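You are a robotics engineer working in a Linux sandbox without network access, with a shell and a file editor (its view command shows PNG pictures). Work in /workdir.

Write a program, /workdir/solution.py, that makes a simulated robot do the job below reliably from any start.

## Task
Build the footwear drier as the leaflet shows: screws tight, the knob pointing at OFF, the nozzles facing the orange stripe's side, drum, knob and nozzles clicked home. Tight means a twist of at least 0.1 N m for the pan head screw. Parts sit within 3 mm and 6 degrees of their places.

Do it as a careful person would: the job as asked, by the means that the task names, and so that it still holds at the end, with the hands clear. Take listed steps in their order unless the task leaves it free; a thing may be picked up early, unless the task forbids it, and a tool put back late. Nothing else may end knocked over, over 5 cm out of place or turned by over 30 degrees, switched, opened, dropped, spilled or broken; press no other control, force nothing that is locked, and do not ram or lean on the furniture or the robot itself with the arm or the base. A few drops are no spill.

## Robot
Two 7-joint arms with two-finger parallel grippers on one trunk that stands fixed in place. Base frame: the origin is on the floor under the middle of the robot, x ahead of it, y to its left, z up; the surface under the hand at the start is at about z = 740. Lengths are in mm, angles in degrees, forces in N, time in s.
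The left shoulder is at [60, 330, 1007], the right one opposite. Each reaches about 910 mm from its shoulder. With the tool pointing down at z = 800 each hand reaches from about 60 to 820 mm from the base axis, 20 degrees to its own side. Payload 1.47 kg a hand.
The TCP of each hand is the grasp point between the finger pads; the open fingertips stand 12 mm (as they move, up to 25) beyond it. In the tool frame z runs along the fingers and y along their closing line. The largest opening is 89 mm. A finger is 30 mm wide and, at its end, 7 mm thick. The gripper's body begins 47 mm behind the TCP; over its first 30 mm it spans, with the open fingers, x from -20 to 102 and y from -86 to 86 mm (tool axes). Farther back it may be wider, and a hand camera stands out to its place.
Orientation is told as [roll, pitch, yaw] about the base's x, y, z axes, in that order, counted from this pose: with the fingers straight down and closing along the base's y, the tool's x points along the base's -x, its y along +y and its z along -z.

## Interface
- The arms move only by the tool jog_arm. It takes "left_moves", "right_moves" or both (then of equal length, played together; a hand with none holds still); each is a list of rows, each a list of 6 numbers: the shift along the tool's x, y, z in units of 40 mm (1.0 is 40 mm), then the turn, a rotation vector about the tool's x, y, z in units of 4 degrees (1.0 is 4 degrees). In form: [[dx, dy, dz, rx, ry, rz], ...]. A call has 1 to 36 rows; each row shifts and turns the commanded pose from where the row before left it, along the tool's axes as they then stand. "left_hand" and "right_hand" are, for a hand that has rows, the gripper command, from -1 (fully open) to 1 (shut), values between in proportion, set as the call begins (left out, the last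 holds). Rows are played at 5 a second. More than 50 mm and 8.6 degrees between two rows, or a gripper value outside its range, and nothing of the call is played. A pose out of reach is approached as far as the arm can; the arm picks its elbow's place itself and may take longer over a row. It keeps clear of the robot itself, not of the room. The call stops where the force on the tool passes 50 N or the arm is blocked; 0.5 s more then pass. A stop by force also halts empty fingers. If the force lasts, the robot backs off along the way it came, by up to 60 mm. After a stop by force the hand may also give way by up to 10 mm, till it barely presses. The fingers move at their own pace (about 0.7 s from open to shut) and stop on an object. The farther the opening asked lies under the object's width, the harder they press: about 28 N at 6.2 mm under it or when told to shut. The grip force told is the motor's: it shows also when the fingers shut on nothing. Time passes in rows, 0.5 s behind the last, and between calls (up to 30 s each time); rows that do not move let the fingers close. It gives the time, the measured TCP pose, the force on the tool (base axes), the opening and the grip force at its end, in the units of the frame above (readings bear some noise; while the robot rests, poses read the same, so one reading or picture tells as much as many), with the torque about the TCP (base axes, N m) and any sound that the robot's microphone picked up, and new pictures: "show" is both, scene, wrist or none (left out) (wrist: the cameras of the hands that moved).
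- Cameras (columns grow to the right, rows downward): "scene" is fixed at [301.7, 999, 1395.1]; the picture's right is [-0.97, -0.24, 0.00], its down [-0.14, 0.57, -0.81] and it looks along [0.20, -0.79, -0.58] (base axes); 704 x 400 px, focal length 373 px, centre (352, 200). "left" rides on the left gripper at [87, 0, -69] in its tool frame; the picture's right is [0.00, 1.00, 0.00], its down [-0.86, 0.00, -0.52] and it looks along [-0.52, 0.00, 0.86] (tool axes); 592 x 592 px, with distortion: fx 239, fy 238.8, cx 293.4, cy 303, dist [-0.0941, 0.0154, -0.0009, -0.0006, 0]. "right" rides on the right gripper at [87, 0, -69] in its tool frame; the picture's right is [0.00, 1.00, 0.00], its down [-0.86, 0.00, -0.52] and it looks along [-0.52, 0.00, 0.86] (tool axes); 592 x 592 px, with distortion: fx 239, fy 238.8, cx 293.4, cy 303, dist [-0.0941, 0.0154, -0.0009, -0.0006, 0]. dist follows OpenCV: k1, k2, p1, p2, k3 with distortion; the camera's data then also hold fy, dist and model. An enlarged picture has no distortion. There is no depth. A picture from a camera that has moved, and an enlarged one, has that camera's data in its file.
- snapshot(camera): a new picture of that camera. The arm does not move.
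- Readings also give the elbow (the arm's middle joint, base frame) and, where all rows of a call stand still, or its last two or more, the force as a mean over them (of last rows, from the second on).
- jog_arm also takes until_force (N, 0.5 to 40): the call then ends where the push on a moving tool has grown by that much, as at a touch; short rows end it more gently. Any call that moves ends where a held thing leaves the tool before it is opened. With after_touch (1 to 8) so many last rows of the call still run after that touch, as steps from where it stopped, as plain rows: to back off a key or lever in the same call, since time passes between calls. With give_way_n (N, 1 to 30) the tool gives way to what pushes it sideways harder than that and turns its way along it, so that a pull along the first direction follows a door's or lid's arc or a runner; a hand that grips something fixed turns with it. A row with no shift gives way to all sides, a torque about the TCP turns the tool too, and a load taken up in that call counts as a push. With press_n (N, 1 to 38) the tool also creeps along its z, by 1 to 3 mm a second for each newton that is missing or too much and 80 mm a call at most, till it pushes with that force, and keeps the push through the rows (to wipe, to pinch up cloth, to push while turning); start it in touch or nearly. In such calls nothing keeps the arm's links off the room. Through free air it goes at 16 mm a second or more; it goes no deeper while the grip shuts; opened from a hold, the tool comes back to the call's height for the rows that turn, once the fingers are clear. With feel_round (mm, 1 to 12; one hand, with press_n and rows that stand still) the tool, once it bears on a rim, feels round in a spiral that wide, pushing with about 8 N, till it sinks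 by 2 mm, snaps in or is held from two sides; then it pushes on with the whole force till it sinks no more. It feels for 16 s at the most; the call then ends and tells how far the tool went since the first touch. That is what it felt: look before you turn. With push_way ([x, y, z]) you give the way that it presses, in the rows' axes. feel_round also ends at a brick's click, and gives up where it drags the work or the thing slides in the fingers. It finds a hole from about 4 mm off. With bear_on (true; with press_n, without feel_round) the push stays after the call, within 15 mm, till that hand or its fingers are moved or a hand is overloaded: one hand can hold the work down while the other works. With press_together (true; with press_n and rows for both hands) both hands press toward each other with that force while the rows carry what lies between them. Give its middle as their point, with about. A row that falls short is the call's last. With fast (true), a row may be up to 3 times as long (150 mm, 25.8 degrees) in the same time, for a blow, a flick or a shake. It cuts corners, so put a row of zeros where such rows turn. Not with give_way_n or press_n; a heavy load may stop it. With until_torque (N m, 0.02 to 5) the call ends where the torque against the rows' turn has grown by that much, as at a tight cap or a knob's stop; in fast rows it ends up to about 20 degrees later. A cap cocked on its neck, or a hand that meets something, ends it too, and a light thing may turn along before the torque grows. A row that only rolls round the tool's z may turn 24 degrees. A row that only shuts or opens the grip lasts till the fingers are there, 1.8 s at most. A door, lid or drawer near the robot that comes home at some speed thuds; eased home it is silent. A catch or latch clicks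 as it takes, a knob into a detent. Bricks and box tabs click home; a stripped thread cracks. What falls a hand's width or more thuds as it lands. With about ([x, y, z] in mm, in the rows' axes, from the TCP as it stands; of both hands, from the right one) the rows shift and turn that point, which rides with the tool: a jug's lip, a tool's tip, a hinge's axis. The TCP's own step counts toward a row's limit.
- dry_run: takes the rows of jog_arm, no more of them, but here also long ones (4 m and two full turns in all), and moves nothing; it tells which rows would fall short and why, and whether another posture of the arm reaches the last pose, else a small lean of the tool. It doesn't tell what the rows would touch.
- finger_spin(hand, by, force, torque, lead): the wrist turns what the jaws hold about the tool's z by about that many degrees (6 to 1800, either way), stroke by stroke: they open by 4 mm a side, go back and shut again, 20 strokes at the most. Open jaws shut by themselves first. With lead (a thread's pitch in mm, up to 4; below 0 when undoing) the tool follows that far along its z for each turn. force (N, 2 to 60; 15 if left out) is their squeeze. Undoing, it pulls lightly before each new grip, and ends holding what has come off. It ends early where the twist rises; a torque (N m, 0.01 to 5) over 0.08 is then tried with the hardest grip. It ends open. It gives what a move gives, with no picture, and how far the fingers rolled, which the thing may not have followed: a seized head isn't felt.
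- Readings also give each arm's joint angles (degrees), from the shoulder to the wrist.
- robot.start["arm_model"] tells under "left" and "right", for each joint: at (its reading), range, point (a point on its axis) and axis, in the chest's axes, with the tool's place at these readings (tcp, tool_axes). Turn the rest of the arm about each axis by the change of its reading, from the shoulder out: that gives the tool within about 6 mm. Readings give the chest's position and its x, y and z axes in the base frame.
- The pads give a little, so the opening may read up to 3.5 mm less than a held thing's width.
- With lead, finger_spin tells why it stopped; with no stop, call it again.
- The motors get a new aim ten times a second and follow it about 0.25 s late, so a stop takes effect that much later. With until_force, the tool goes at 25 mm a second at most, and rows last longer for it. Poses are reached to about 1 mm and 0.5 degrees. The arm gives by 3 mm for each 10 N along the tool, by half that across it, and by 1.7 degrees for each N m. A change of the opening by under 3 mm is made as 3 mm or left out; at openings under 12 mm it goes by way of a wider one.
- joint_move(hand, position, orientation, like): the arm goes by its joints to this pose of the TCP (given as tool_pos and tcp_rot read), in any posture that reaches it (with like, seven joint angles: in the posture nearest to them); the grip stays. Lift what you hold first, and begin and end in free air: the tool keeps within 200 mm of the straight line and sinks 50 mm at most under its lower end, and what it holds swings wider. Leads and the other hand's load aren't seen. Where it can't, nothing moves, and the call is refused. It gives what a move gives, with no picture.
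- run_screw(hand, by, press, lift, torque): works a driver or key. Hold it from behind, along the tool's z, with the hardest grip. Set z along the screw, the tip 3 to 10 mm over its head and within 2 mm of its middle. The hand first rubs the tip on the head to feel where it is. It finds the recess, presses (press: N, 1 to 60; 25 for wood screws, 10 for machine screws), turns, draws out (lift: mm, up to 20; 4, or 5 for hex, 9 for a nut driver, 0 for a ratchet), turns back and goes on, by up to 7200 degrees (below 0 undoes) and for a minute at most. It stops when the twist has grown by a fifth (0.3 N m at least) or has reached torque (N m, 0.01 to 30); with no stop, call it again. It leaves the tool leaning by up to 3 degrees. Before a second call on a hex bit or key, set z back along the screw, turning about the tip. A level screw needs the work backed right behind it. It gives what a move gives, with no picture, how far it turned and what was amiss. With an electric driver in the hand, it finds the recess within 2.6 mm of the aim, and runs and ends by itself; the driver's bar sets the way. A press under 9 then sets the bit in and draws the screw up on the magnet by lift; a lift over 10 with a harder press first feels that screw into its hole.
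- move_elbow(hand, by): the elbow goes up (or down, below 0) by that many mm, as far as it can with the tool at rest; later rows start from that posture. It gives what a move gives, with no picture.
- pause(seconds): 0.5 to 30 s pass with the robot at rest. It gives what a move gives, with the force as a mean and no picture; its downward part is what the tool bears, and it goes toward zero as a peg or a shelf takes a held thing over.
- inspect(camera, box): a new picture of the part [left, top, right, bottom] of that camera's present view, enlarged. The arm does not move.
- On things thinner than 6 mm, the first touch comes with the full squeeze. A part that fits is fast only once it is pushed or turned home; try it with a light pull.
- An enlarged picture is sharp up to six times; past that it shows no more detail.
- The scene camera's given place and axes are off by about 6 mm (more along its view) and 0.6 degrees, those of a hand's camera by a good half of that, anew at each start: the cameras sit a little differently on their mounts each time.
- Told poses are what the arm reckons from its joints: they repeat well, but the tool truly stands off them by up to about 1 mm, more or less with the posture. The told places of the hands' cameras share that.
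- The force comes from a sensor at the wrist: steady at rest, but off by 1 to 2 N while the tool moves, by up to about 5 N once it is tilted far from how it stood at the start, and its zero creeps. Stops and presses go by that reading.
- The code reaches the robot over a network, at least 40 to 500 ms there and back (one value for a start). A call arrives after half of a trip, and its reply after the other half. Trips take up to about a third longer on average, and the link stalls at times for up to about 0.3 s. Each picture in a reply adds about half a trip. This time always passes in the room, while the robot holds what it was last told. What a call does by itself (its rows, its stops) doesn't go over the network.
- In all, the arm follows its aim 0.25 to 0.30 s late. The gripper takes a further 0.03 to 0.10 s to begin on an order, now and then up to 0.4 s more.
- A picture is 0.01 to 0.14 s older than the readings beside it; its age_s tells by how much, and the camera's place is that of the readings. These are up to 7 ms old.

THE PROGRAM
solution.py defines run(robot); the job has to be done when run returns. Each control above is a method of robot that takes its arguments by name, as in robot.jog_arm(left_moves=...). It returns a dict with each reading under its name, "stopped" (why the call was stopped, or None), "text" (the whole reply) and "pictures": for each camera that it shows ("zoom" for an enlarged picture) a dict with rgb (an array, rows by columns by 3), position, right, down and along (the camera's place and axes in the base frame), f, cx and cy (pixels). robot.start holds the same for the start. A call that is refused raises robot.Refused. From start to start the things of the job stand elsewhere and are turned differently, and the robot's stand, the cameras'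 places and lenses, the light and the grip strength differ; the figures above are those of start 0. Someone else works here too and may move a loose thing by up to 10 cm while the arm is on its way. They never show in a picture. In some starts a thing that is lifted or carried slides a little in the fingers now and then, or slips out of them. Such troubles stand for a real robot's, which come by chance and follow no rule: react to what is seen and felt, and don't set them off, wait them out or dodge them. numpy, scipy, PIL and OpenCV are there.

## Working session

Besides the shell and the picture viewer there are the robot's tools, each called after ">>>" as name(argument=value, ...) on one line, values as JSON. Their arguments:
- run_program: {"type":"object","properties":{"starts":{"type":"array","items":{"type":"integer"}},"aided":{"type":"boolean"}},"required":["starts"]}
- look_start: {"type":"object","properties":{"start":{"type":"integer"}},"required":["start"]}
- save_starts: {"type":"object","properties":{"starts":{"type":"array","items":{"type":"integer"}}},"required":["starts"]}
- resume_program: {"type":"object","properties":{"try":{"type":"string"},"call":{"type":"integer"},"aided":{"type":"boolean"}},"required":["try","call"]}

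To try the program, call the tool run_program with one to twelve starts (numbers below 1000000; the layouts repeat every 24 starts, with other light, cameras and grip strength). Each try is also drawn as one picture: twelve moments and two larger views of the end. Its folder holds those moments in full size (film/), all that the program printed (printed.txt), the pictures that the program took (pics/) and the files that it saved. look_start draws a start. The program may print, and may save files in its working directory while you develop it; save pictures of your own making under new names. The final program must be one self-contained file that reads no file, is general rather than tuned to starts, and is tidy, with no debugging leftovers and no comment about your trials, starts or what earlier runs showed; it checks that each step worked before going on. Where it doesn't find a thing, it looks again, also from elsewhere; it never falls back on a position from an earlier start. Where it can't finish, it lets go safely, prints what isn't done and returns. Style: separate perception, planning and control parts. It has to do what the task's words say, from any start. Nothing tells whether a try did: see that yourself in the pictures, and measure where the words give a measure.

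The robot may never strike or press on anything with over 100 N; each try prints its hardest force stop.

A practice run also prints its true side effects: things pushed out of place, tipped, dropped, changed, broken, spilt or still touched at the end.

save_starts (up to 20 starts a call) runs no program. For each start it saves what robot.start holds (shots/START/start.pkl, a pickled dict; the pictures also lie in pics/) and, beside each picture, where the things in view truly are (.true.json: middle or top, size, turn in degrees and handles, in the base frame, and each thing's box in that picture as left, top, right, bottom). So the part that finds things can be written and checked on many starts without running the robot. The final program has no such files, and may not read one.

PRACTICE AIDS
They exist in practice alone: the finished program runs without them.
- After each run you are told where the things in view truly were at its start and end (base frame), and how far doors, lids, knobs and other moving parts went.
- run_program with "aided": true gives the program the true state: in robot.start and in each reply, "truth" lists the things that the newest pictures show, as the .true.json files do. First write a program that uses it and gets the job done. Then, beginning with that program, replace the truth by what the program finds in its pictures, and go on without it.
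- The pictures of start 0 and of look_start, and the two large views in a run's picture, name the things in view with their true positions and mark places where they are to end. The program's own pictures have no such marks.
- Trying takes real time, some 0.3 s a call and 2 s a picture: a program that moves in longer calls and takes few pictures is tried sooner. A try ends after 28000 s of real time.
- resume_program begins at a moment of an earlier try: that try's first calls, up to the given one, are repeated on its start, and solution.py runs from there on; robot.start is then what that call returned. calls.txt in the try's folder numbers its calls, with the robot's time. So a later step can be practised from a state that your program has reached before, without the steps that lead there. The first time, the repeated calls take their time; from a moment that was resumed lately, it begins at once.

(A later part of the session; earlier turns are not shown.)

```bash
cd /workdir; cat dev/src/50*
```

```text
# ======================================================================================================
# PLANNING
# ======================================================================================================

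HAND_DOWN = np.diag([-1.0, 1.0, -1.0])          # the tool's axes where roll, pitch and yaw read zero
HOVER = 70                                      # from this far above a grip the hand takes its last look


def pointing_down(place, yaw=180, lean=0):
    """A tool pose. At yaw 180 the camera is on the far side; a lean raises the camera's side."""
    return shift(*place) @ turn(Z, yaw) @ turn(Y, lean) @ frame(HAND_DOWN)


def excess(value, easy, limit):
    """A cost that is zero up to the easy value, rises to one at the limit, and is infinite beyond it."""
    share = np.maximum((value - easy) / (limit - easy), 0)
    return np.where(share > 1, np.inf, share ** 2)


def dots(a, b):
    return (a * b).sum(-1, keepdims=True)


class Posture:
    """How an arm stands, with its elbow up, when its tool is at each of the given poses."""

    UPPER_ARM, FOREARM, KINK, WRIST, HAND = 298, 351, np.radians(12.7), 76, 247

    def __init__(self, shoulder, tools):
        along = tools[:, :3, 2]
        flange = tools[:, :3, 3] - self.HAND * along - shoulder
        forearm = unit(flange * (1, 1, 0))
        for _ in range(4):
            outward = unit(forearm - dots(forearm, along) * along)
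            wrist = flange - self.WRIST * outward
            stretch = norm(wrist, axis=1, keepdims=True)
            way = wrist / stretch
            up = unit(Z - way[:, 2:] * way)
            ahead = (self.UPPER_ARM ** 2 - self.FOREARM ** 2 + stretch ** 2) / (2 * stretch)
            height = np.sqrt(np.maximum(self.UPPER_ARM ** 2 - ahead ** 2, 0))
            dip = np.arctan2(height, stretch - ahead) + self.KINK
            forearm = np.cos(dip) * way - np.sin(dip) * up
        under = -np.sin(dip) * way - np.cos(dip) * up
        self.wrist, self.elbow = shoulder + wrist, shoulder + ahead * way + height * up
        self.flange, self.hinge = shoulder + flange, np.cross(along, outward)
        self.stretch = stretch[:, 0]
        self.bend = np.degrees(np.arccos(np.clip(dots(forearm, along), -1, 1)))[:, 0]
        self.roll = np.degrees(np.arctan2(np.abs(dots(np.cross(forearm, under), along)), dots(under, along)))[:, 0]
        self.twist = np.degrees(np.arctan2(dots(outward, tools[:, :3, 1]), dots(outward, tools[:, :3, 0])))[:, 0]

    def strain(self, lenient=0):
        """The cost of each posture, leaving out the twist of the last joint."""
        return (1.5 * excess(self.stretch, 570, 636 + 7 * lenient) + excess(-self.stretch, -300, -240 + 30 * lenient)
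                + excess(-self.bend, -35, -12 + 6 * lenient) + excess(self.bend, 115, 140 + 10 * lenient)
                + excess(self.roll, 80, 115 + 15 * lenient))

    def cost(self):
        return self.strain() + excess(np.abs(self.twist), 100, 150) + np.abs(self.twist) / 600

    def links(self):
        """Points along the forearm, and across the wrist."""
        forearm = [self.wrist + share * (self.elbow - self.wrist) for share in (0, 0.15, 0.3, 0.45)]
        return np.stack([*forearm, self.wrist + 50 * self.hinge, self.wrist - 50 * self.hinge, self.flange], axis=1)


@functools.cache
def hand_cloud(opening, shut_to=None):
    """Points on the hand, the corners first, and for each the margin (see Relief) that it must keep."""
    solids = hand_shape(opening).solids
    parts = [(solid, 5, 1) for solid in solids[:4]] + [(solid, 8, 2) for solid in solids[4:8]] + [(solids[8], 16, 3)]
    parts += [(Solid(corners), 18, 3) for corners in (box((30, 107), (-15, 15), (-150, -62)),
                                                      box((-55, -30), (-17, 17), (-118, -80)),
                                                      lathe((50, -160), (50, -210), sides=8))]
    if shut_to is not None:
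        parts += [(solid, 8, 1) for solid in hand_shape(shut_to).solids[:2]]
    clouds = [(solid.corners, margin) for solid, _, margin in parts]
    clouds += [(solid.skin(spacing), margin) for solid, spacing, margin in parts]
    return (np.vstack([points for points, _ in clouds]).astype(np.float32),
            np.concatenate([np.full(len(points), margin) for points, margin in clouds]))


def lowering_cost(relief, tools, cloud):
    """The cost of lowering the hand straight down to each pose: infinite if it would touch something."""
    (points, margins), tools = cloud, tools.astype(np.float32)
    cost = np.full(len(tools), np.inf)
    likely = np.flatnonzero(relief.room(carry_all(tools, points[:80]), margins[:80])[0] > 0)
    for part in np.array_split(likely, 1 + len(likely) // 200):
        least, more, most = relief.room(carry_all(tools[part], points), margins, margins + 1, margins + 2)
        cost[part] = np.where(least > 0, 0.8 * (more < 0) + 0.3 * (most < 0), np.inf)
    return cost


def free_ground(relief, world):
    """Points on the table, and how far each lies from all things and from the table's edge."""
    points = box(*(corner + Relief.CELL * np.arange(0, size, 2) for corner, size in zip(Relief.CORNER, Relief.SIZE)), (TABLE,))
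    bare = relief.maps[2, ::2, ::2] < TABLE + 4
    bare &= world.open_ground(points).reshape(bare.shape)
    return points, 2 * Relief.CELL * cv2.distanceTransform(bare.astype(np.uint8), cv2.DIST_L2, 5).ravel() + 4


def curve(shoulder, start, end, long_way, bulge):
    """Poses from start to end that turn about the vertical. A bulge draws them toward an easy, upright posture."""
    change = end[:3, :3] @ start[:3, :3].T
    yaw = np.degrees(np.arctan2(change[1, 0] - change[0, 1], change[0, 0] + change[1, 1]))
    tilt = Rotation.from_matrix(turn(Z, -yaw)[:3, :3] @ change).as_rotvec()
    yaw -= np.copysign(360, yaw) * long_way
    count = max(gap(start, end)[0] / 22, (abs(yaw) + np.degrees(norm(tilt))) / 5, 20 * bulge, 1)
    share = np.linspace(0, 1, int(np.ceil(count)) + 1)[:, None]
    axes = (Rotation.from_rotvec(share * np.radians(yaw) * Z) * Rotation.from_rotvec(share * tilt)).as_matrix() @ start[:3, :3]
    places = start[:3, 3] + share * (end - start)[:3, 3]
    pull, outward = bulge * np.sin(np.pi * share), (places - shoulder) * (1, 1, 0)
    poses = np.tile(np.eye(4), (len(share), 1, 1))
    poses[:, :3, :3] = Rotation.from_rotvec(pull * np.cross(axes[:, :, 2], -Z)).as_matrix() @ axes
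    poses[:, :3, 3] = places + pull * (450 * unit(outward) - outward)
    return poses


def route(shoulder, relief, start, end, points, twist=None):
    """Poses that take the points (of hand and load) from straight above start to straight above end, or None."""
    for margin, bulge in itertools.product((Relief.WIDE, Relief.NARROW), (0, 0.4, 0.8)):
        for long_way in (False, True):
            poses = curve(shoulder, start, end, long_way, bulge)
            lifts = np.maximum(-relief.room(carry_all(poses, points), margin)[0],
                               -relief.room(Posture(shoulder, poses).links(), Relief.FOREARM)[0]).clip(0)
            steps = np.abs(np.subtract.outer(np.arange(len(poses)), np.arange(len(poses))))
            poses[:, 2, 3] += (lifts - 25 * np.maximum(steps - 1, 0)).max(1)
            posture = Posture(shoulder, poses)
            twists = np.unwrap(posture.twist, period=360)
            twists += 0 if twist is None else 360 * np.round((twist - twists[0]) / 360)
            strain = np.isinf(posture.strain(lenient=1)) | (np.abs(twists) > max(163, abs(twists[0]) + 1))
            if not strain[2:].any() and not strain[-1] and posture.stretch.max() < 646:
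                return poses
    return None


def load_points(kind, grip):
    """Points on a held part, in the tool's frame."""
    return carry(inv(grip), kind.shape.skin[:400])


class Grips:
    """Ways to hold a thing: tool poses in its own frame, with their widths and costs."""

    PADS = [(0, 22, 0), (0, 13, 0.1), (0, 6.5, 0.4), (0, 4, 0.8), (9, 6, 0.9), (-9, 6, 0.9), (11.5, 2.7, 1.6),
            (-11.5, 2.7, 1.6)]                  # where a pad touches: off its middle, back from its tip; and the cost

    def __init__(self, poses, widths, costs):
        self.poses, self.widths, self.costs = np.array(poses), np.array(widths), np.array(costs)

    @classmethod
    @functools.cache
    def of(cls, kind):
        """All the grips at its pinches with which the open hand keeps clear of the thing itself."""
        skin, grips = kind.shape.skin[:max(100, len(kind.shape.skin) // 8)], []
        for point, line, width, cost in kind.pinches:
            down = unit(np.cross(line, np.cross(-Z if abs(line[2]) < 0.99 else X, line)))
            pinch = frame(np.c_[np.cross(line, down), line, down], point)
            for (side, back, pad_cost), angle in itertools.product(cls.PADS, np.arange(0, 360, 11.25)):
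                grip = pinch @ turn(Y, angle) @ shift(-side, 0, back - fingertip(width))
                points = carry(inv(grip), skin)
                near = points[points[:, 2] < fingertip(width) + 5]
                if (hand_shape(pick_opening(width)).distance(near) > np.where(near[:, 2] < -30, 5, 0.5)).all():
                    grips += [(grip @ turn(Z, flip), width, cost + pad_cost) for flip in (0, 180)]
        return cls(*zip(*grips))


def pick_opening(width):
    return round(min(width + np.clip(0.4 * width, 8, 14), 88))


def release_opening(width):
    return round(max(width + 8, 14))


Move = collections.namedtuple("Move", "cost arm thing start grip width goal final", defaults=[False])
Move.__doc__ = "An arm takes a thing by a grip from its pose at the start to a goal, which is final if it is its seat."


class Planner:
    """Chooses how to move one thing. It shuns the tool poses at which something has gone wrong."""

    RELAY = 1.5                                 # the cost of setting a thing down on the way

    def __init__(self, world, thing, arms, shunned=(), grips=None, ignored=()):
        self.world, self.thing, self.arms, self.shunned = world, thing, arms, shunned
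        self.kind, self.around = thing.kind, Relief(world.besides(thing, *ignored))
        if thing.base in arms:
            self.grips = Grips([inv(thing.local)], [thing.base.opening], [0])
            self.starts, self.picks = thing.pose[None], {thing.base: np.zeros((1, 1))}
        else:
            sunk = -self.around.room(thing.corners()[None], 0)[0][0]
            self.grips = grips or Grips.of(self.kind)
            self.starts = shift(z=sunk if 0 < sunk < 1.5 else 0) @ thing.pose @ self.kind.spins
            self.picks = {arm: self.rate(arm, self.starts, HOVER, picking=True) + self.grips.costs for arm in arms}

    def rate(self, arm, poses, rise, picking=False, wanted=True):
        """The cost of each wanted grip at each pose of the thing, if the hand comes down by rise."""
        grips, relief, ups = self.grips, self.around, poses[:, 2, :3]
        slant, sink = ups @ grips.poses[:, :3, 1].T, -ups @ grips.poses[:, :3, 2].T
        steepest = 0.2 if self.kind.is_at_rest(poses[0]) else 0.4
        which, grip = np.nonzero((np.abs(slant) < steepest) & (sink > 0.42) & wanted)
        tools = poses[which] @ grips.poses[grip]
        low = Posture(arm.shoulder, tools)
        cost = np.maximum(low.cost(), Posture(arm.shoulder, moved(tools, rise * Z)).cost())
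        cost += 3.5 * (1 - sink[which, grip]) + 20 * slant[which, grip] ** 2 + 3 * np.maximum(-tools[:, 2, 0], 0)
        cost[relief.room(low.links(), Relief.FOREARM)[0] < 0] = np.inf
        for pose in self.shunned:
            cost += 1.5 * (norm((tools - pose)[:, :3] / (0.6, 0.6, 0.6, 60), axis=(1, 2)) < 1)
        for width in np.unique(grips.widths):
            some = np.flatnonzero((grips.widths[grip] == width) & np.isfinite(cost))
            opening = pick_opening(width) if picking else release_opening(width)
            cost[some] += lowering_cost(relief, tools[some], hand_cloud(opening, round(width)))
        costs = np.full(slant.shape, np.inf)
        costs[which, grip] = cost
        return costs

    def can_pick(self, arm):
        """Which of the grips the arm can take where the thing is now."""
        return np.isfinite(self.picks[arm]).any(0)

    def can_pick_any(self, arm):
        return self.can_pick(arm).any()

    def _move(self, arm, goals, places, rise):
        """The cheapest move to one of the goals for which there is a route."""
        picks, grips = self.picks[arm], self.grips
        totals = picks.min(0) + places.min(0)
        for index in np.argsort(totals)[:4]:
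            if np.isfinite(totals[index]):
                start, goal = self.starts[picks[:, index].argmin()], goals[places[:, index].argmin()]
                grip, width = grips.poses[index], grips.widths[index]
                points = np.vstack([hand_cloud(round(width))[0][::3], load_points(self.kind, grip)])
                if route(arm.shoulder, self.around, start @ grip, shift(z=rise) @ goal @ grip, points) is not None:
                    return Move(totals[index], arm, self.thing, start, grip, width, goal)
        return None

    def _spots(self, arms, keep_out=()):
        """Free places on the table that these arms reach, and their costs; the best come first."""
        relief = Relief([*self.world.besides(self.thing), *keep_out]) if keep_out else self.around
        points, room = free_ground(relief, self.world)
        span = norm(self.kind.shape.corners - self.kind.heart, axis=1).max()
        room = room - (span / 2 if self.kind in PIPES else span)
        distances = np.array([norm((points - arm.shoulder)[:, :2], axis=1) for arm in arms])
        cost = (2.5 * excess(-room, -110, -8) + norm(points - self.thing.heart, axis=1) / 1500
                + (excess(distances, 620, 780) + excess(-distances, -420, -300)).sum(0))
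        while np.isfinite(cost.min()):
            spot = points[cost.argmin()]
            yield spot, cost.min()
            cost[norm(points - spot, axis=1) < 80] = np.inf

    def _stands(self, arm, spot, wanted, picking=False):
        """The poses in which the thing can stand at a spot, and for each of them the cost of each wanted grip."""
        stands = shift(*spot) @ np.vstack(self.kind.stands)
        costs = self.rate(arm, (stands[:, None] @ self.kind.spins).reshape(-1, 4, 4), HOVER, picking, wanted)
        return stands, costs.reshape(len(stands), len(self.kind.spins), -1)

    def _set_down(self, arm, spot, sequels):
        """The move that stands the thing at a spot so that it and its sequel (a cost for each stand) are cheapest."""
        stands, places = self._stands(arm, spot, self.can_pick(arm))
        totals = (places.min(1) + self.picks[arm].min(0)).min(1) + sequels
        for index in np.argsort(totals)[:3]:
            move = np.isfinite(totals[index]) and self._move(arm, stands[index] @ self.kind.spins, places[index], HOVER)
            if move:
                return move._replace(cost=totals[index])
        return None

    def _sequels(self, arm, spot, seats):
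        """For each stand at a spot, the cost of going on to the seat: at once, or after standing the thing upright."""
        ends = seats + self.grips.costs
        upright = np.vstack(self.kind.stands)[:, 2, 2] > 0.99
        righting = np.full(len(ends), np.inf)
        if upright.any() and not upright.all():
            righting = self._stands(arm, spot, True)[1][upright].min((0, 1)) + self.grips.costs + 2 * self.RELAY
        picks = self._stands(arm, spot, np.isfinite(np.minimum(ends, righting)), picking=True)[1].min(1)
        return self.RELAY + np.minimum((picks + ends).min(1), np.where(upright, np.inf, (picks + righting).min(1)))

    def aside(self, keep_out=()):
        """A move to any free place, upright if that can be."""
        tilts = 1 - np.vstack(self.kind.stands)[:, 2, 2]
        return cheapest(self._set_down(arm, spot, cost + 2 * tilts) for arm in filter(self.can_pick_any, self.picks)
                        for spot, cost in itertools.islice(self._spots([arm], keep_out), 4))

    def anyhow(self):
        """A move that lowers the held thing onto a free place, turned just as it is."""
        arm, thing = self.thing.base, self.thing
        lowest = min(thing.corners()[:, 2].min(), carry(arm.pose, hand_cloud(round(arm.opening))[0])[:, 2].min())
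        for spot, cost in self._spots([arm]):
            goal = shift(*(spot - (*thing.heart[:2], lowest))) @ thing.pose
            return Move(cost, arm, thing, thing.pose, inv(thing.local), arm.opening, goal)
        return None

    def direct(self, home, rise):
        """The move that takes the thing home with one grip."""
        homes = home @ self.kind.spins
        best = cheapest(self._move(arm, homes, self.rate(arm, homes, rise, wanted=self.can_pick(arm)), rise)
                        for arm in self.picks)
        return best and best._replace(final=True)

    def toward(self, home, rise):
        """The move that takes the thing home, or the first of the moves that do so by way of the table."""
        best = self.direct(home, rise)
        if best and best.cost < 4.5:
            return best
        seats = {arm: self.rate(arm, home @ self.kind.spins, rise) for arm in self.arms}
        pairs = [(first, second, self._spots({first, second})) for first in filter(self.can_pick_any, self.picks)
                 for second in self.arms if np.isfinite(seats[second]).any()]
        for tried in range(20):
            for first, second, spots in pairs:
                for spot, cost in itertools.islice(spots, 1):
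                    sequels = cost + self._sequels(second, spot, seats[second].min(0))
                    if np.isfinite(sequels).any():
                        best = cheapest([best, self._set_down(first, spot, sequels)])
            if best and tried >= 3:
                break
        return best


def cheapest(moves):
    return min(filter(None, moves), key=lambda move: move.cost, default=None)


def plan_clearing(world, thing, arms, shunned, home, rise):
    """A move that takes away one of the loose things which keep this one from being brought home."""
    near = sorted((other for other in world.loose() if other is not thing),
                  key=lambda other: min(norm((other.heart - place)[:2]) for place in (thing.heart, home[:3, 3]))
                  - other.heart[2])
    for count in range(1, min(len(near), 8) + 1):
        wanted = Planner(world, thing, arms, shunned, ignored=near[:count]).toward(home, rise)
        if wanted:
            hands = [Body(hand_shape(88), pose @ wanted.grip) for pose in (wanted.start, wanted.goal)]
            moves = (Planner(world, other, arms, shunned).aside(hands) for other in reversed(near[:count]))
            return next(filter(None, moves), None)
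    return None


Stroke = collections.namedtuple("Stroke", "cost arm thing start end")
Stroke.__doc__ = "An arm moves a thing with its shut fingertips, which go from the start to the end."


def plan_stroke(world, thing, arms, shunned):
    """A stroke that brings a thing, which no grip fits, to more open ground: a push from behind, or a drag from above."""
    around, everything = Relief(world.besides(thing)), Relief(world.besides())
    skin, (points, margins) = thing.skin()[:300], hand_cloud(0)
    strokes, lengths = [], np.arange(10, 61, 10)
    for angle in range(0, 360, 20):
        way = bearing(angle)
        slid = skin + lengths[:, None, None] * way
        free = np.cumprod((around.room(slid, 0)[0] > -3) & (world.inset(slid).min(1) > 30)) > 0
        if not free.any():
            continue
        crowded = np.mean(around.room(slid[free][:, :, None], Relief.WIDE)[0] < -20, axis=1) - lengths[free] / 200
        backs = np.arange(0, thing.shape.radius + 20, 5)
        tools = np.array([pointing_down(thing.heart - back * way, angle + yaw) for back in backs for yaw in (0, 90, 180, 270)])
        tools = moved(tools, (1 - everything.room(carry_all(tools, points), margins)[0])[:, None] * Z)
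        grasp = skin[:, 2].max() - tools[:, 2, 3] + fingertip(0)
        behind = np.repeat(backs, 4)
        ends = moved(tools, np.outer(lengths[free][crowded.argmin()] + 10 * (behind > 0), way))
        costs = np.where(behind == 0, 1.5 + excess(-grasp, 3, 6), excess(-grasp, -12, -3) + behind / 100) + 3 * crowded.min()
        for share in (0.3, 0.6, 1):
            costs += lowering_cost(around, moved(tools + share * (ends - tools), 2 * Z), hand_cloud(0))
        for pose in shunned:
            costs += norm((tools - pose)[:, :3] / (0.6, 0.6, 0.6, 30), axis=(1, 2)) < 1
        for arm in arms:
            posture = Posture(arm.shoulder, tools)
            total = np.where(around.room(posture.links(), Relief.FOREARM)[0] > 0, costs + posture.cost(), np.inf)
            if np.isfinite(total.min()):
                strokes.append(Stroke(total.min(), arm, thing, tools[total.argmin()], ends[total.argmin()]))
    return cheapest(strokes)


def case_place(world, shoulder):
    """Where the case should stand so that an upright tool reaches all of it, and the things that are in the way."""
    case = world.one(CASE)
    steps = box(np.arange(-300, 61, 15), np.arange(-210, 301, 15), np.arange(-90, 91, 15))
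    shares = np.linspace(0, 1, 7)
    turns = {yaw: np.array([about(case.pose[:3, 3], turn(Z, yaw * share)) @ case.pose for share in shares])
             for yaw in np.unique(steps[:, 2])}
    paths = moved(np.array([turns[yaw] for yaw in steps[:, 2]]), shares[:, None] * (steps * (1, 1, 0))[:, None])
    work = carry_all(paths[:, -1], np.array([(*place, 0) for place in SOCKETS + SCREW_HOLES]))
    reach = norm((work - shoulder)[..., :2], axis=2)
    cost = (1.5 * excess(reach.max(1), 560, 622) + excess(-reach.min(1), -380, -320) + norm(steps[:, :2], axis=1) / 150
            + np.abs(steps[:, 2]) / 25 + 1.5 * steps.any(1)
            + excess(-world.inset(carry_all(paths[:, -1], slab((220, 170, 0)))).min(1), -25, -4))
    paths, cost = paths[np.isfinite(cost)], cost[np.isfinite(cost)]
    in_the_way = {}
    for thing in world.besides(case):
        points = carry(thing.pose, np.vstack([thing.shape.skin[:60], thing.shape.corners[::1 + len(thing.shape.corners) // 40]]))
        if thing.kind is EASEL:
            points = carry(thing.pose, box((0,), np.arange(-212, 213, 10), (0,)))
        local = np.abs(carry_all(inv(paths).reshape(-1, 4, 4).astype(np.float32), points.astype(np.float32))[..., :2])
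        room = np.maximum(local[..., 0] - 110, local[..., 1] - 85).min(1).reshape(len(paths), -1)
        if thing in world.loose():
            in_the_way[thing] = (room.min(1) < np.clip(room[:, 0] - 1, 3, 12)) | (room[:, -1] < np.minimum(room[:, 0] - 1, 25))
            cost += in_the_way[thing] * (5 if thing.kind is PLATE else 1.5)
        else:
            cost[room.min(1) < np.minimum(room[:, 0] - 1, 20)] = np.inf
        if thing.kind is DRIVER:
            cost += 3 * excess(-room[:, -1], -120, -30)
    if not np.isfinite(cost).any():
        return case.pose[None], []
    return paths[cost.argmin()], [thing for thing, hit in in_the_way.items() if hit[cost.argmin()]]


def plan_drag(world, arm, path, shunned):
    """The grip on the case's wall with which to draw it along the path."""
    planner = Planner(world, world.one(CASE), [arm], shunned)
    grips = planner.grips
    pulls = carry(path[0], grips.poses[:, :3, 3]) - path[0][:3, 3]
    lever = np.abs(np.cross(pulls, unit((path[-1] - path[0])[:3, 3]))[:, 2])
    totals = (planner.picks[arm][0] + planner.rate(arm, path[1:], HOVER, picking=True).max(0)
              + lever / 60 + excess(grips.poses[:, 2, 2], -1, -0.9))
    best = totals.argmin()
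    if np.isfinite(totals[best]):
        return Move(totals[best], arm, planner.thing, path[0], grips.poses[best], grips.widths[best], path[-1])
    return None


def plan_press(arms, relief, point):
    """The arm and the upright pose with which shut fingertips press on a point."""
    tools = np.array([pointing_down(point + fingertip(0) * Z, yaw) for yaw in range(0, 360, 15)])
    costs = np.array([Posture(arm.shoulder, moved(tools, 25 * Z)).cost() for arm in arms])
    costs += lowering_cost(relief, moved(tools, 10 * Z), hand_cloud(0))
    arm, tool = np.unravel_index(costs.argmin(), costs.shape)
    return (arms[arm], tools[tool]) if np.isfinite(costs.min()) else (None, None)


def plan_view(arms, world, thing, earlier=()):
    """The arm and the pose from which its camera sees a thing well, and otherwise than from the earlier eyes."""
    others, skin = world.besides(thing), carry(thing.pose, thing.shape.skin[:40])
    relief, points = Relief(world.besides() + [thing]), hand_cloud(88)[0][::3]
    turns = np.array([pointing_down((0, 0, 0), yaw, lean) for yaw in range(0, 360, 30) for lean in (0, 15, 30, 45)])
    options = []
    for arm, extra in itertools.product(arms, (0, 60, 140)):
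        cameras = turns @ arm.mount
        distance = 150 + thing.shape.radius + extra
        eyes = thing.heart - distance * unit(cameras[:, :3, 2] - 0.1 * cameras[:, :3, 1])
        tools = moved(turns, eyes - cameras[:, :3, 3])
        cost = Posture(arm.shoulder, tools).cost() + extra / 100 + 0.5 * arm.parked
        cost[relief.room(carry_all(tools, points), Relief.WIDE)[0] < 0] = np.inf
        for eye in earlier:
            cost += 2 * np.exp(-norm(eyes - eye, axis=1) / 60)
        options += [(cost[index], arm, tools[index], eyes[index]) for index in np.flatnonzero(np.isfinite(cost))]
    options = sorted(options, key=lambda option: option[0])[:40]
    hidden = [np.any([body.hides(eye, skin) for body in others], axis=0).mean() for *_, eye in options]
    if not options:
        return None, None
    return options[np.argmin([option[0] + 5 * share for option, share in zip(options, hidden)])][1:3]
```

```bash
cd /workdir; cat dev/src/60* dev/src/20*; cat dev/hook.py; cat dev/replay.py
```

```text
# ======================================================================================================
# CONTROL
# ======================================================================================================

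class Trouble(Exception):
    """Something has not gone as planned, and may be tried again."""


class Arm:
    """One arm with its gripper and its camera."""

    ROW_UNITS, MOST_ROWS, WIDEST = np.array([40, 40, 40, 4, 4, 4]), 36, 88.8

    def __init__(self, robot, side):
        self.robot, self.side = robot, side
        self.shoulder = np.add(robot.start["chest position"], robot.start["arm_model"][side]["point"][0])
        self.load, self.parked = None, False
        self.snapped, self.bumped = False, False        # whether a click was heard; whether it ran into something
        self.table_hue, self.idle_force = None, 0.0     # how its camera shows the table; what its wrist reads in free air
        self.parking = pointing_down((*self.shoulder[:2] + (260, 130 * np.sign(self.shoulder[1])), TABLE + 360))
        self._read(robot.start)
        self.aim, self.readings = self.pose, 1          # the commanded pose, as judged from so many readings
        picture = robot.start["pictures"][side]
        left, _, right = np.linalg.svd(np.c_[picture["right"], picture["down"], picture["along"]])
        self.mount = inv(self.pose) @ frame(left @ right, picture["position"])

    def _read(self, reply):
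        place, angles, self.opening, self.elbow, joints = (
            reply[f"{self.side}_{name}"] for name in ("tool_pos", "tcp_rot", "opening", "elbow", "joint angles"))
        self.pose = frame(Rotation.from_euler("xyz", angles, degrees=True).as_matrix() @ HAND_DOWN, place)
        self.twist, self.wound_up = joints[6] * np.sign(self.shoulder[1]), abs(joints[0]) > 115
        self.snapped |= "snap" in str(reply.get("heard"))
        return reply

    def _call(self, name, **arguments):
        try:
            return getattr(self.robot, name)(**arguments)
        except self.robot.Refused as refusal:
            raise Trouble(f"{name} was refused: {refusal}") from None

    def _rows(self, poses, stride):
        rows, at = [], self.aim
        for pose in poses:
            distance, angle = gap(at, pose)
            count = max(1, int(np.ceil(max(distance / stride, angle / min(stride, 6), (at - pose)[2, 3] / 14))))
            stops = [between(at, pose, step / count) for step in range(count + 1)]
            rows += [twist_of(inv(a) @ b) / self.ROW_UNITS for a, b in zip(stops, stops[1:])]
            at = pose
        return rows

    def _jog(self, poses=(), stride=30, still=0, opening=None, **options):
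        """Plays rows through the poses and then some that stand still. Returns why it was stopped, if it was."""
        rows = np.round(self._rows(poses, stride) + [np.zeros(6)] * still, 5)
        if opening is not None:
            options[f"{self.side}_hand"] = float(np.clip(1 - 2 * opening / self.WIDEST, -1, 1))
        for part in np.array_split(rows, np.ceil(len(rows) / self.MOST_ROWS)):
            stopped = self._read(self._call("jog_arm", **{f"{self.side}_moves": part.tolist()}, **options))["stopped"]
            if stopped:
                break
        aim = poses[-1] if len(poses) else self.aim
        distance, angle = gap(aim, self.pose)
        if stopped or "press_n" in options or distance > 2 or angle > 1:
            self.aim, self.readings = self.pose, 1
        elif len(poses):
            self.readings = min(self.readings + 1, 5)
            self.aim = between(aim, self.pose, 1 / self.readings)
        if self.load is not None and self.is_empty() and opening is None:
            raise Trouble(f"the {self.load.kind.name} slipped out of the fingers")
        return stopped

    def is_empty(self):
        return self.opening < 1.5 and self.load.kind is not CASE

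    def move(self, *poses, stride=30, **options):
        """Goes through the poses in free air, and makes sure of the last."""
        for path in (poses, poses[-1:], poses[-1:]):
            stopped = self._jog(path, stride, **options)
            distance, angle = gap(self.pose, poses[-1])
            if stopped or distance > 25:
                break
            if distance < 1.5 and angle < 1:
                return
        if stopped or distance > 3.5 or angle > 2:
            self.bumped |= bool(stopped) and "left the tool" not in stopped
            raise Trouble(f"the {self.side} arm fell {distance:.0f} mm short ({stopped or 'out of reach'})")

    def rise(self, height, stride=30):
        self.move(shift(z=height) @ self.aim, stride=stride)

    def touch(self, pose, force, stride):
        """Goes toward the pose until it meets with a force. Returns whether it did."""
        return bool(self._jog([pose], stride, until_force=force))

    def wipe(self, pose, force):
        """Goes to the pose while bearing on what is under the fingers."""
        self._jog([pose], 3, press_n=force)

    def press(self, force, seconds):
        """Bears straight down, giving way to the sides."""
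        self._jog(still=round(5 * seconds), press_n=min(force + max(self.idle_force, 0), 38),
                  push_way=np.round(-self.pose[2, :3], 4).tolist(), give_way_n=1 if force < 8 else 2)

    def ease(self):
        """Takes the force off after pressing."""
        self.press(1.5, 2)

    def set_opening(self, opening):
        self._jog(still=1 if opening == 0 else 3, opening=opening)

    def pause(self):
        return self._read(self._call("pause", seconds=0.5))

    def raise_elbow(self):
        """Brings the elbow back up, where it has sunk. Returns whether the arm then stands as planned."""
        planned = Posture(self.shoulder, self.pose[None]).elbow[0]
        if planned[2] - self.elbow[2] > 15:
            self._read(self._call("move_elbow", hand=self.side, by=float(planned[2] - self.elbow[2])))
        return norm(planned - self.elbow) < 150

    def unwind(self, pose):
        """Goes up, and then by the joints to an upright pose, with the elbow up and the wrist untwisted."""
        hanging = 0 if self.load is None else self.pose[2, 3] - self.load.corners()[:, 2].min()
        self._jog([shift(z=max(0, pose[2, 3] + hanging - self.pose[2, 3])) @ self.pose])
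        like = [-np.sign(self.shoulder[1]) * heading(pose[:3, 3] - self.shoulder), -25, 0, 120, 0, 80, 0]
        angles = Rotation.from_matrix(pose[:3, :3] @ HAND_DOWN).as_euler("xyz", degrees=True)
        self._read(self._call("joint_move", hand=self.side, position=(pose[:3, 3] + hanging * Z).tolist(),
                              orientation=angles.tolist(), like=like))
        self.aim, self.readings = self.pose, 1

    def run_screw(self, torque):
        """Turns the screw under the held screwdriver. Returns why it stopped, if it did."""
        reply = self._read(self._call("run_screw", hand=self.side, by=3600, press=10, lift=4, torque=torque))
        self.aim, self.readings = self.pose, 1
        return reply["stopped"]

    def look(self):
        """The whole picture of the hand's camera, once the arm is at rest."""
        self.idle_force = self.pause()[f"{self.side}_mean force"][2]
        picture = self._call("snapshot", camera=self.side)["pictures"][self.side]
        return View(picture, self.pose @ self.mount, [Body(hand_shape(round(self.opening)), self.pose)])

    def enlarge(self, view, points):
        """The part of the present view that shows the points, enlarged; none if that is most of the view."""
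        pixels = view.project(points)
        low, high = pixels.min(0) - 12, pixels.max(0) + 12
        half = max((high - low).max() / 2, view.size[0] / 12 + 1)
        if half > view.size[0] / 3:
            return []
        middle = np.clip((low + high) / 2, half, np.array(view.size) - 1 - half)
        picture = self._call("inspect", camera=self.side, box=np.r_[middle - half, middle + half].astype(int).tolist())
        return [View(picture["pictures"]["zoom"], view.pose, view.screens)]
# ---- The shapes. Each has its origin under its middle; the drier's front (the orange stripe) is toward -y. ----

TABLE = 740.0                                   # height of the table top
FLOOR, LEDGE = 8.0, 52.0                        # heights of the case's floor and of the posts that bear the plate
SOCKETS = [(x, y) for y in (50, -50) for x in (-70, 70)]
SCREW_HOLES = [(-96, 0), (96, 0)]
HOLSTER = (28, 33)                              # the hole in the jig's post, in which the screwdriver stands


def box(xs, ys, zs):
    return np.array(list(itertools.product(xs, ys, zs)), float)


def tube(outer, inner, low, high, at=(0, 0)):
    return Solid(lathe((outer, low), (outer, high), at=at), lathe((inner, low - 1), (inner, high + 1), at=at))


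def block(length, width, low, high, at=(0, 0), bevel=0.0):
    top = [(length - 2 * bevel, width - 2 * bevel, high)] if bevel else []
    return Solid(slab((length, width, low), (length, width, high - bevel), *top, at=at))


def peg(radius, low, high, at=(0, 0), bevel=0.0):
    top = [(radius - bevel, high)] if bevel else []
    return Solid(lathe((radius, low), (radius, high - bevel), *top, at=at))


def case_shape():
    pockets = [(23.2, 51.2, 22, (-58, 0)), (23.2, 51.2, 22, (58, 0)), (41.2, 41.2, 17, (0, -48)),
               (71.2, 9.2, 22.5, (0, 60))]
    solids = [Solid(slab((220, 170, 0), (220, 170, 59)), slab((212, 162, FLOOR), (212, 162, 60))),
              tube(22, 18.6, FLOOR, 15.5, (0, 12))]
    lines = [slab((214.5, 164.5, 59)), lathe((19.8, 15.5), at=(0, 12))]
    for length, width, top, at in pockets:
        solids.append(Solid(slab((length + 6, width + 6, FLOOR), (length + 6, width + 6, top), at=at),
                            slab((length, width, 0), (length, width, 60), at=at)))
        lines.append(slab((length + 2.4, width + 2.4, top), at=at))
    for at in SCREW_HOLES:
        solids.append(tube(7.5, 3.2, FLOOR, LEDGE, at))
        lines.append(lathe((3.2, LEDGE), at=at))
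    solids += [block(9, 9, FLOOR, LEDGE, (x, y)) for x in (-101.5, 101.5) for y in (-76.5, 76.5)]
    return Shape(solids, lines)


def plate_shape():
    solids = [block(211, 161, 0, 6), tube(19, 15.6, 6, 14.7, (0, 45))]
    lines = [lathe((16.8, 14.7), at=(0, 45)), lathe((5, 6), at=(0, -48)), lathe((3, 6), at=(0, -25))]
    for at in SOCKETS:
        solids.append(tube(18.5, 13.4, 6, 30, at))
        lines.append(lathe((14.8, 30), at=at))
    return Shape(solids, lines + [lathe((3.5, 6), at=at) for at in SCREW_HOLES])


def pipe_shape(length):
    wall = Solid(lathe((12, 0), (13, 1), (13, length - 1), (12, length)), lathe((10, -1), (10, length + 1)))
    return Shape([wall], [lathe((10, 0)), lathe((10, length))])


SPOUT = shift(z=28) @ turn(X, 79)


def nozzle_shape():
    shoulder = [(10.4 + 6.1 * np.cos(a), 38.6 + 6.1 * np.sin(a)) for a in np.radians([0, 20, 40, 60, 75])]
    cap = Solid(lathe((16.5, 0), *shoulder, (7.4, 45.8), (1, 46.2)), lathe((13.4, -1), (13.4, 14)))
    spout = Solid(carry(SPOUT, lathe((12.5, 0), (13.4, 34.5))), carry(SPOUT, lathe((11, 24), (11, 36))))
    return Shape([cap, spout], [lathe((16.5, 13.8)), lathe((13.9, 0)), carry(SPOUT, lathe((11, 34.5)))], 1.5)


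def drum_shape():
    cup = Solid(lathe((26, 0), (26, 17)), lathe((21, 2.7), (21, 18)))
    return Shape([cup, peg(7, 2.7, 17)], [lathe((21, 17))], 1.5)


def heater_shape():
    fins = Solid(slab((22, 37, 0), (22, 37, 39)), sharp=False)
    return Shape([fins] + [block(22, 6.5, 0, 40, (0, y)) for y in (-21.75, 21.75)], spacing=1.5)


def knob_shape():
    """Its pointer points along y."""
    return Shape([peg(15.9, 0, 12), peg(15, 12, 16.7, bevel=1.3)], [slab((3.5, 13, 17), at=(0, 7))], 1.0)


def screw_shape():
    return Shape([Solid(lathe((2.2, 0), (2.8, 0.7), (2.8, 16))), peg(5.5, 16, 20, bevel=1)], spacing=0.7)


def jig_shape():
    post = Solid(slab((34, 33.5, 11.5), (34, 33.5, 84.5), at=HOLSTER), lathe((4, 11.5), (4, 86), at=HOLSTER))
    holes = [lathe((3.5, 19.7), at=(-28.5, y)) for y in (-30, 10)]
    return Shape([block(95, 110, 0, 11.5), block(38, 80, 11.5, 19.7, (-28.5, -10)), post], holes)


def driver_shape():
    """The screwdriver stands on its tip. Its handle is not quite round."""
    return Shape([Solid(lathe((0.8, 0), (3, 4), (3, 102))),
                  Solid(lathe((6, 102), (11.5, 105), (13.5, 110), (13, 126))),
                  Solid(lathe((13, 126), (15.5, 140), (16.8, 155), (16.8, 188.5))),
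                  Solid(lathe((16.8, 188.5), (16.6, 196), (14.5, 201), (9, 204), (3, 205)), sharp=False)], tolerance=0.8)


def easel_shape():
    board = np.array([(x + back, y, z) for x, z in ((0, 0), (152, 272)) for y in (-212, 212) for back in (0, 4)])
    return Shape([Solid(board)], spacing=5.0)


def both_sides(*parts):
    return [Solid(corners * (1, side, 1)) for corners in parts for side in (1, -1)]


def finger_outline(opening):
    """The edges of the wide open fingers that the hand's camera sees best, in the tool's frame."""
    edges = [((-15.1, 0, 7), (-15.1, 0, -25)), ((-12, 0, 9.7), (13, 0, 9.7)), ((-12, 0, -27.4), (11, 0, -27.4)),
             ((15.15, 2.6, 8.85), (15.15, 6.2, 8.85)), ((15.15, 7.1, 8), (15.15, 7.1, 1)),
             ((7.95, 13.45, -6), (7.95, 13.45, -22)), ((-10, 1.85, -27.8), (10, 1.85, -27.8))]
    return Shape([], [(np.array(edge) + (0, opening / 2, 0)) * (1, side, 1) for edge in edges for side in (1, -1)], 1.0)


@functools.cache
def hand_shape(opening):
    """The room that the gripper takes, in the tool's frame: finger ends, their links, and the body."""
    half, tip = opening / 2, fingertip(opening)
    knee = np.interp(opening, (0, 89), (59, 87)), np.interp(opening, (0, 89), (-42, -70))
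    link = (half + 3, tip - 45), (half + 18, tip - 39), (half + 34, tip - 58), knee, (knee[0], -90), (15, -75)
    fingers = both_sides(box((-15.6, 15.6), (half, half + 7), (tip - 40, tip)),
                         box((-8.5, 8.5), (half + 7, half + 14.5), (tip - 40, tip - 7)),
                         box((-15, 15), (half + 1, half + 18), (tip - 51, tip - 38)),
                         np.array([(x, y, z) for x in (-10, 10) for y, z in link]))
    body = np.vstack([box((-22, 22), (-52, 52), (-47,)), box((-38, 38), (-52, 52), (-85, -160))])
    return Shape(fingers + [Solid(body)], spacing=10)


def fingertip(opening):
    """How far the fingertips stand beyond the TCP."""
    return np.sqrt(55 ** 2 - (opening / 2 - 8.9) ** 2) - 30


class Relief:
    """The height of whatever stands on the table, as maps with ever wider margins."""

    CELL, CORNER, SIZE = 2.0, np.float32([100, -800]), (600, 1000)
    MARGINS = [(0, 0), (2, 0.6), (4, 3), (10, 8), (26, 20), (60, 50)]           # sideways and upward
    CLOSE, NARROW, WIDE, FOREARM = 1, 3, 4, 5

    def __init__(self, bodies, floor=TABLE):
        top = np.full(self.SIZE, floor, np.float32)
        for body in bodies:
            skin = body.skin().astype(np.float32)
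            np.maximum.at(top.ravel(), self._cells(skin), skin[:, 2])
        maps, rounds = [], 0
        for sideways, upward in self.MARGINS:
            for rounds in range(rounds + 1, int(sideways / self.CELL) + 1):
                top = cv2.dilate(top, cv2.getStructuringElement(cv2.MORPH_RECT if rounds % 2 else cv2.MORPH_CROSS, (3, 3)))
            maps.append(top + upward)
        self.maps = np.array(maps)

    def _cells(self, points):
        rows, columns = (np.clip(((points[..., axis] - self.CORNER[axis]) / self.CELL).astype(np.int32), 0, size - 1)
                         for axis, size in enumerate(self.SIZE))
        return rows * self.SIZE[1] + columns

    def room(self, points, *margins):
        """How far each cloud of points stands above the relief, for each of the given margins."""
        cells = self._cells(points)
        return [(points[..., 2] - self.maps.ravel()[cells + margin * self.maps[0].size]).min(-1) for margin in margins]


# ---------------- development hook: logging, records for replay, saved states ----------------
import os, re, pickle, time, resource, traceback
_LOG = open('log.txt', 'w', buffering=1); _S = dict(t=0, n=0, truth=[], job=None, views=[])
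def r1(x, n=1): return np.round(np.asarray(x, float), n).tolist()
def log(*a): print('%6.1f #%d' % (_S['t'], _S['n']), *a, file=_LOG)
_NAMES = {'drier case': CASE, 'socket plate': PLATE, 'blower motor': MOTOR, 'blower drum': DRUM, 'heater block': HEATER, 'air filter': FILTER, 'clockwork timer': TIMER, 'scent pod': POD, 'timer knob': KNOB, 'long pipe': LONG_PIPE, 'short pipe': SHORT_PIPE, 'pan head screw': SCREW, 'air nozzle': NOZZLE}
def err(thing):
    c = [t for t in _S['truth'] if _NAMES.get(t['name']) is thing.kind]
    if not c or thing.local is None: return ''
    t = min(c, key=lambda t: norm(t['centre'] - thing.centre))
    return 'ERR%s tilt %d/%s' % (r1(thing.centre - t['centre']), angle_between(thing.pose[:3, 2], Z), t.get('tilt', 0)) + (' yaw%+d' % wrap(heading(thing.pose[:3, 0]) - t['yaw']) if len(thing.kind.spins) == 1 else '')
_CALLS = open('calls.log', 'w', buffering=1); _SEEN = set()
def _strays(truth):
    w = _S['job'].world
    for t in truth:
        c = [x for x in w.things if x.kind is _NAMES.get(t['name']) and x.local is not None]
        if c and len(c) == len(w.all_of(c[0].kind)):
            x = min(c, key=lambda x: norm(x.centre - t['centre'])); key = (t['name'], *np.round(np.array(t['centre']) / 10))
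            if norm(x.centre - t['centre']) > 7 and key not in _SEEN: _SEEN.add(key); log('STRAY', t['name'], 'is', r1(t['centre'], 0), 'tilt', t.get('tilt'), 'yaw', t['yaw'], 'believed', r1(x.centre, 0), 'held' if isinstance(x.base, Arm) else 'seated' if x.base else 'loose')
_call0 = Arm._call
def _call(self, name, **k):
    if _S['t'] > 4200: log('TIME CAP'); raise KeyboardInterrupt
    try: r = _call0(self, name, **k)
    except Trouble as t: log('REFUSED', t); raise
    _S['n'] += 1; _S['t'] = r.get('time_s', _S['t'])
    if r.get('truth'): _S['truth'] = r['truth'] + (_S['truth'] if name == 'inspect' else [])
    if name == 'snapshot': _strays(r.get('truth') or [])
    if name not in ('snapshot', 'inspect'):
        print(_S['n'], _S['t'], name, self.side[0], {a: len(b) if a.endswith('moves') else b for a, b in k.items()}, *(r.get(self.side + '_' + a) for a in ('tool_pos', 'tcp_rot', 'wrist_force', 'opening', 'joint angles', 'elbow')), r.get('stopped'), r.get('heard'), [l for l in r.get('text', '').splitlines() if not re.match(r'[a-z_ ]+: ', l)], file=_CALLS)
    o = {a: b for a, b in k.items() if a in ('until_force', 'press_n', 'by')}; s = self.side
    if 'pictures' in r and name in ('snapshot', 'inspect'): return r
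    if o or r.get('stopped') or r.get('heard'):
        log('   .', s[0], name[:4], *('%s=%.3g' % (a[:5], b) for a, b in o.items()), r[s + '_tool_pos'], 'F', r[s + '_wrist_force'], 'o', r[s + '_opening'], 'TOUCH' if 'as much as was asked' in (r.get('stopped') or '') else (r.get('stopped') or '')[:90], r.get('heard') or '', r.get('turned') or '')
    return r
Arm._call = _call
def _wrap(cls, name, before=None, after=None):
    f = getattr(cls, name)
    def g(*a, **k):
        t = time.process_time(); pre = before(*a, **k) if before else None
        r = f(*a, **k)
        if after: log(after(r, pre, *a, **k), '[%.0fs]' % (time.process_time() - t) if time.process_time() - t > 3 else '')
        return r
    setattr(cls, name, g)
def desc(m):
    if not m: return 'NONE'
    a, b = m.start @ m.grip, m.goal @ m.grip; P = Posture(m.arm.shoulder, np.array([a, b]))
    return '%s %s c%.1f w%d lean %d/%d tw %d/%d %s->%s %s' % (m.thing.kind.name, m.arm.side[0], m.cost, m.width, angle_between(a[:3, 2], -Z), angle_between(b[:3, 2], -Z), *P.twist, r1(a[:3, 3], 0), r1(b[:3, 3], 0), 'FINAL' if m.final else '')
_fit0 = fit; _FITS = []
def fit(*a, **k):
    r = _fit0(*a, **k); _FITS.append(round(r[1], 2)); return r
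def dump(tag, world, thing, views):
    """everything needed to repeat a fit offline"""
    def v(x):
        x = copy.copy(x); d = dict(x.__dict__, rgb=cv2.imencode('.png', x.rgb)[1], screens=[(b.pose, next(o for o in range(100) if hand_shape(o) is b.shape)) for b in x.screens])
        if x.labels is not None: d['labels'] = cv2.imencode('.png', x.labels)[1]
        return d
    os.makedirs('d', exist_ok=True)
    pickle.dump(dict(state=state(_S['job']), index=thing and world.things.index(thing), views=[v(x) for x in views], truth=_S['truth']), open('d/%04d_%s.pkl' % (_S['n'], tag), 'wb'))
def state(job):
    w, arms = job.world, job.hands.arms; ref = lambda b: None if b is None else ('a', arms.index(b)) if b in arms else ('t', w.things.index(b))
    seats = [s for _, _, ss in job.steps for s in ss if s]
    return dict(edges=w.edges, things=[(t.local, ref(t.base), t.found, dict(fast=t.fast)) for t in w.things], seats=[(ref(s.thing), s.sunk) for s in seats], shunned=job.hands.shunned,
                arms=[{k: ref(x) if k == 'load' else x for k, x in a.__dict__.items() if k != 'robot'} for a in arms], n=_S['n'], step=_S.get('step'))
def restore(job, st):
    w, arms = job.world, job.hands.arms; de = lambda r: None if r is None else (arms if r[0] == 'a' else w.things)[r[1]]
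    w.edges = st['edges']; job.hands.shunned[:] = st['shunned']
    for t, (l, b, f, m) in zip(w.things, st['things']): t.local, t.base, t.found, t.fast = l, de(b), f, m['fast']
    for s, (t, c) in zip([s for _, _, ss in job.steps for s in ss if s], st['seats']): s.thing, s.sunk = de(t), c
    for a, d in zip(arms, st['arms']): a.__dict__.update(d); a.load = de(d['load'])
def _pre(tag):
    def pre(w, thing, views): dump(tag, w, thing, views); _FITS.clear(); return thing.pose.copy()
    return pre
def _delta(pre, t): return r1(np.r_[t.centre - carry(pre, t.shape.centre), twist_of(inv(pre) @ t.kind.turned_like(t.pose, pre))[3:]])
_wrap(World, 'locate', _pre('locate'), lambda r, pre, w, t, v: '  locate %s %.2f at %s d%s %s' % (t.kind.name, r, r1(t.heart, 0), _delta(pre, t), err(t)))
_wrap(World, 'refit_held', _pre('held'), lambda r, pre, w, t, v: '  held %s %s d%s %s' % (t.kind.name, _FITS, _delta(pre, t), err(t)))
_wrap(World, 'measure', _pre('measure'), lambda r, pre, w, t, v: '  measure %s %s d%s %s' % (t.kind.name, _FITS, _delta(pre, t), err(t)))
_wrap(World, 'refit', lambda w, t, v: t.pose.copy(), lambda r, pre, w, t, v: '    refit %s %s %s d%s %s' % (t.kind.name, r, _FITS[-1], _delta(pre, t), err(t)))
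_wrap(World, 'discover', lambda w, v, k: len(k) > 4 and dump('survey', w, None, v), lambda r, pre, w, v, k: 'discover; missing %s' % [t.kind.name for t in w.missing()] if len(k) > 4 else '')
_wrap(Hands, 'grasp', lambda h, m: log('GRASP', desc(m)), lambda r, pre, h, m: '  grasped %s o %.1f' % (r, m.arm.opening))
_wrap(Hands, 'insert', lambda h, a, s, g: log(' insert: tool z at place %.1f entry %.1f loose %.1f idle %.1f' % ((g @ inv(a.load.local))[2, 3] - s.lowest, s.entry, s.loose, a.idle_force)))
_wrap(Hands, 'click', lambda h, s: log(' click', s.kind.name))
_wrap(Hands, 'drag', lambda h, a, p: log(' drag', r1(p[0][:2, 3], 0), r1(p[-1][:2, 3], 0), round(gap(p[0], p[-1])[1])))
_wrap(Hands, 'check', lambda h, t, s: log('CHECK', t.kind.name))
_wrap(Hands, 'drive', None, lambda r, pre, h, m, s: '  driven fast %s sunk %.1f' % (s.thing.fast, s.sunk))
_wrap(Hands, 'examine', lambda h, t: log('EXAMINE', t.kind.name, r1(t.heart, 0)))
_wrap(Hands, 'survey', lambda h, *a: log('SURVEY', a))
_wrap(Hands, 'nudge', lambda h, s: log('NUDGE', s.thing.kind.name, s.arm.side[0], 'c%.1f' % s.cost, r1(s.thing.heart, 0), r1(s.start[:3, 3], 0), r1(s.end[:3, 3], 0)))
_wrap(World, 'review', lambda w, v: dump('review', w, None, v), lambda r, pre, w, v: 'REVIEW; missing %s' % [t.kind.name for t in w.missing()])
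_wrap(Arm, 'unwind', lambda h, *a: log('UNWIND'))
_wrap(Planner, 'toward', None, lambda r, pre, p, *a: ' plan ' + ('ok' if r else 'NONE ' + p.kind.name))
_t0 = Trouble.__init__
def _trouble(self, *a): Exception.__init__(self, *a); log('TROUBLE', *a); dump('trouble', _S['job'].world, None, [])
Trouble.__init__ = _trouble
_do0 = Job.do
def _do(self, step, seat):
    index = [(s, x) for _, s, xs in self.steps for x in xs].index((step, seat)); _S['step'] = index
    if index > _S.get('stop', 99): raise KeyboardInterrupt
    if index > _S.get('far', -1):
        _S['far'] = index
        log('STEP', index, step.__name__, seat.kind.name if seat else '', 'cpu %.0f rss %d' % (time.process_time(), resource.getrusage(0).ru_maxrss / 1000))
        dump('step%d' % index, self.world, None, [])
    return _do0(step, seat)
Job.do = _do
def run(robot):
    resumed = 'arm_model' not in robot.start
    if resumed:
        st = pickle.load(open(open('/workdir/dev/resume.txt').read().strip(), 'rb'))['state']
        s0 = pickle.load(open('/workdir/shots/0/start.pkl', 'rb')); robot.start = {**s0, **{k: v for k, v in robot.start.items() if k != 'pictures'}}
    job = _S['job'] = Job(robot)
    if os.path.exists('/workdir/dev/stop.txt'): _S['stop'] = int(open('/workdir/dev/stop.txt').read())
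    if resumed: restore(job, st); _S['far'], _S['n'] = st['step'] - 1, st['n']
    try: job.run()
    except KeyboardInterrupt: pass
    except Exception: log('CRASH', traceback.format_exc()); raise
    log('END cpu %.0f rss %d' % (time.process_time(), resource.getrusage(0).ru_maxrss / 1000))
"""exec(open('/workdir/dev/replay.py').read()); W,thing,views,truth,arms = replay('028_start0',601)"""
import sys; sys.path.insert(0,'/workdir/dev')
from load import *
load(globals(),'70')
_NAMES = {'drier case': CASE, 'socket plate': PLATE, 'blower motor': MOTOR, 'blower drum': DRUM, 'heater block': HEATER, 'air filter': FILTER, 'clockwork timer': TIMER, 'scent pod': POD, 'timer knob': KNOB, 'long pipe': LONG_PIPE, 'short pipe': SHORT_PIPE, 'pan head screw': SCREW, 'air nozzle': NOZZLE}
def dumps(run,tag=''): return sorted(glob.glob('/workdir/runs/%s/d/*_%s*.pkl'%(run,tag)))
def replay(run,n=None,tag=''):
    f=run if n is None else glob.glob('/workdir/runs/%s/d/%04d_%s*.pkl'%(run,n,tag))[0]
    d=pickle.load(open(f,'rb')); st=d['state']; W=World(); W.edges=st['edges']
    arms=[Arm.__new__(Arm) for _ in st['arms']]; de=lambda r: None if r is None else (arms if r[0]=='a' else W.things)[r[1]]
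    for t,(l,b,fo,*more) in zip(W.things,st['things']):
        t.local,t.base,t.found=l,de(b),fo
        if more: t.__dict__.update(more[0])
    for a,x in zip(arms,st['arms']): a.__dict__.update(x); a.load=de(x['load'])
    views=[]
    for x in d['views']:
        v=View.__new__(View); v.__dict__.update(x); v.rgb=cv2.imdecode(x['rgb'],1); v.screens=[Body(hand_shape(o),p) for p,o in x['screens']]
        if x['labels'] is not None: v.labels=cv2.imdecode(x['labels'],0)
        views.append(v)
    W.st=st
    J=Job.__new__(Job); H=Hands.__new__(Hands); H.holster=Seat(DRIVER, W.one(JIG), shift(*HOLSTER, 11.5), entry=73); H.arms=arms; H.world=W; H.shunned=st['shunned']
    g=globals(); w0,h0=g['World'],g['Hands']; g['World']=lambda: W; g['Hands']=lambda *a: H
    try: J.__init__(None)
    finally: g['World'],g['Hands']=w0,h0
    for s,(t,c) in zip([s for _,_,ss in J.steps for s in ss if s],st['seats']): s.thing,s.sunk=de(t),c
    W.job=J
    return W,None if d['index'] is None else W.things[d['index']],views,d['truth'],arms
def err(thing,truth):
    c=[t for t in truth if _NAMES.get(t['name']) is thing.kind]
    if not c: return None
    t=min(c,key=lambda t: norm(t['centre']-thing.centre))
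    return np.r_[thing.centre-t['centre'],wrap(heading(thing.pose[:3,0])-t['yaw']) if len(thing.kind.spins)==1 else 0,angle_between(thing.pose[:3,2],Z)-t.get('tilt',0)]
```

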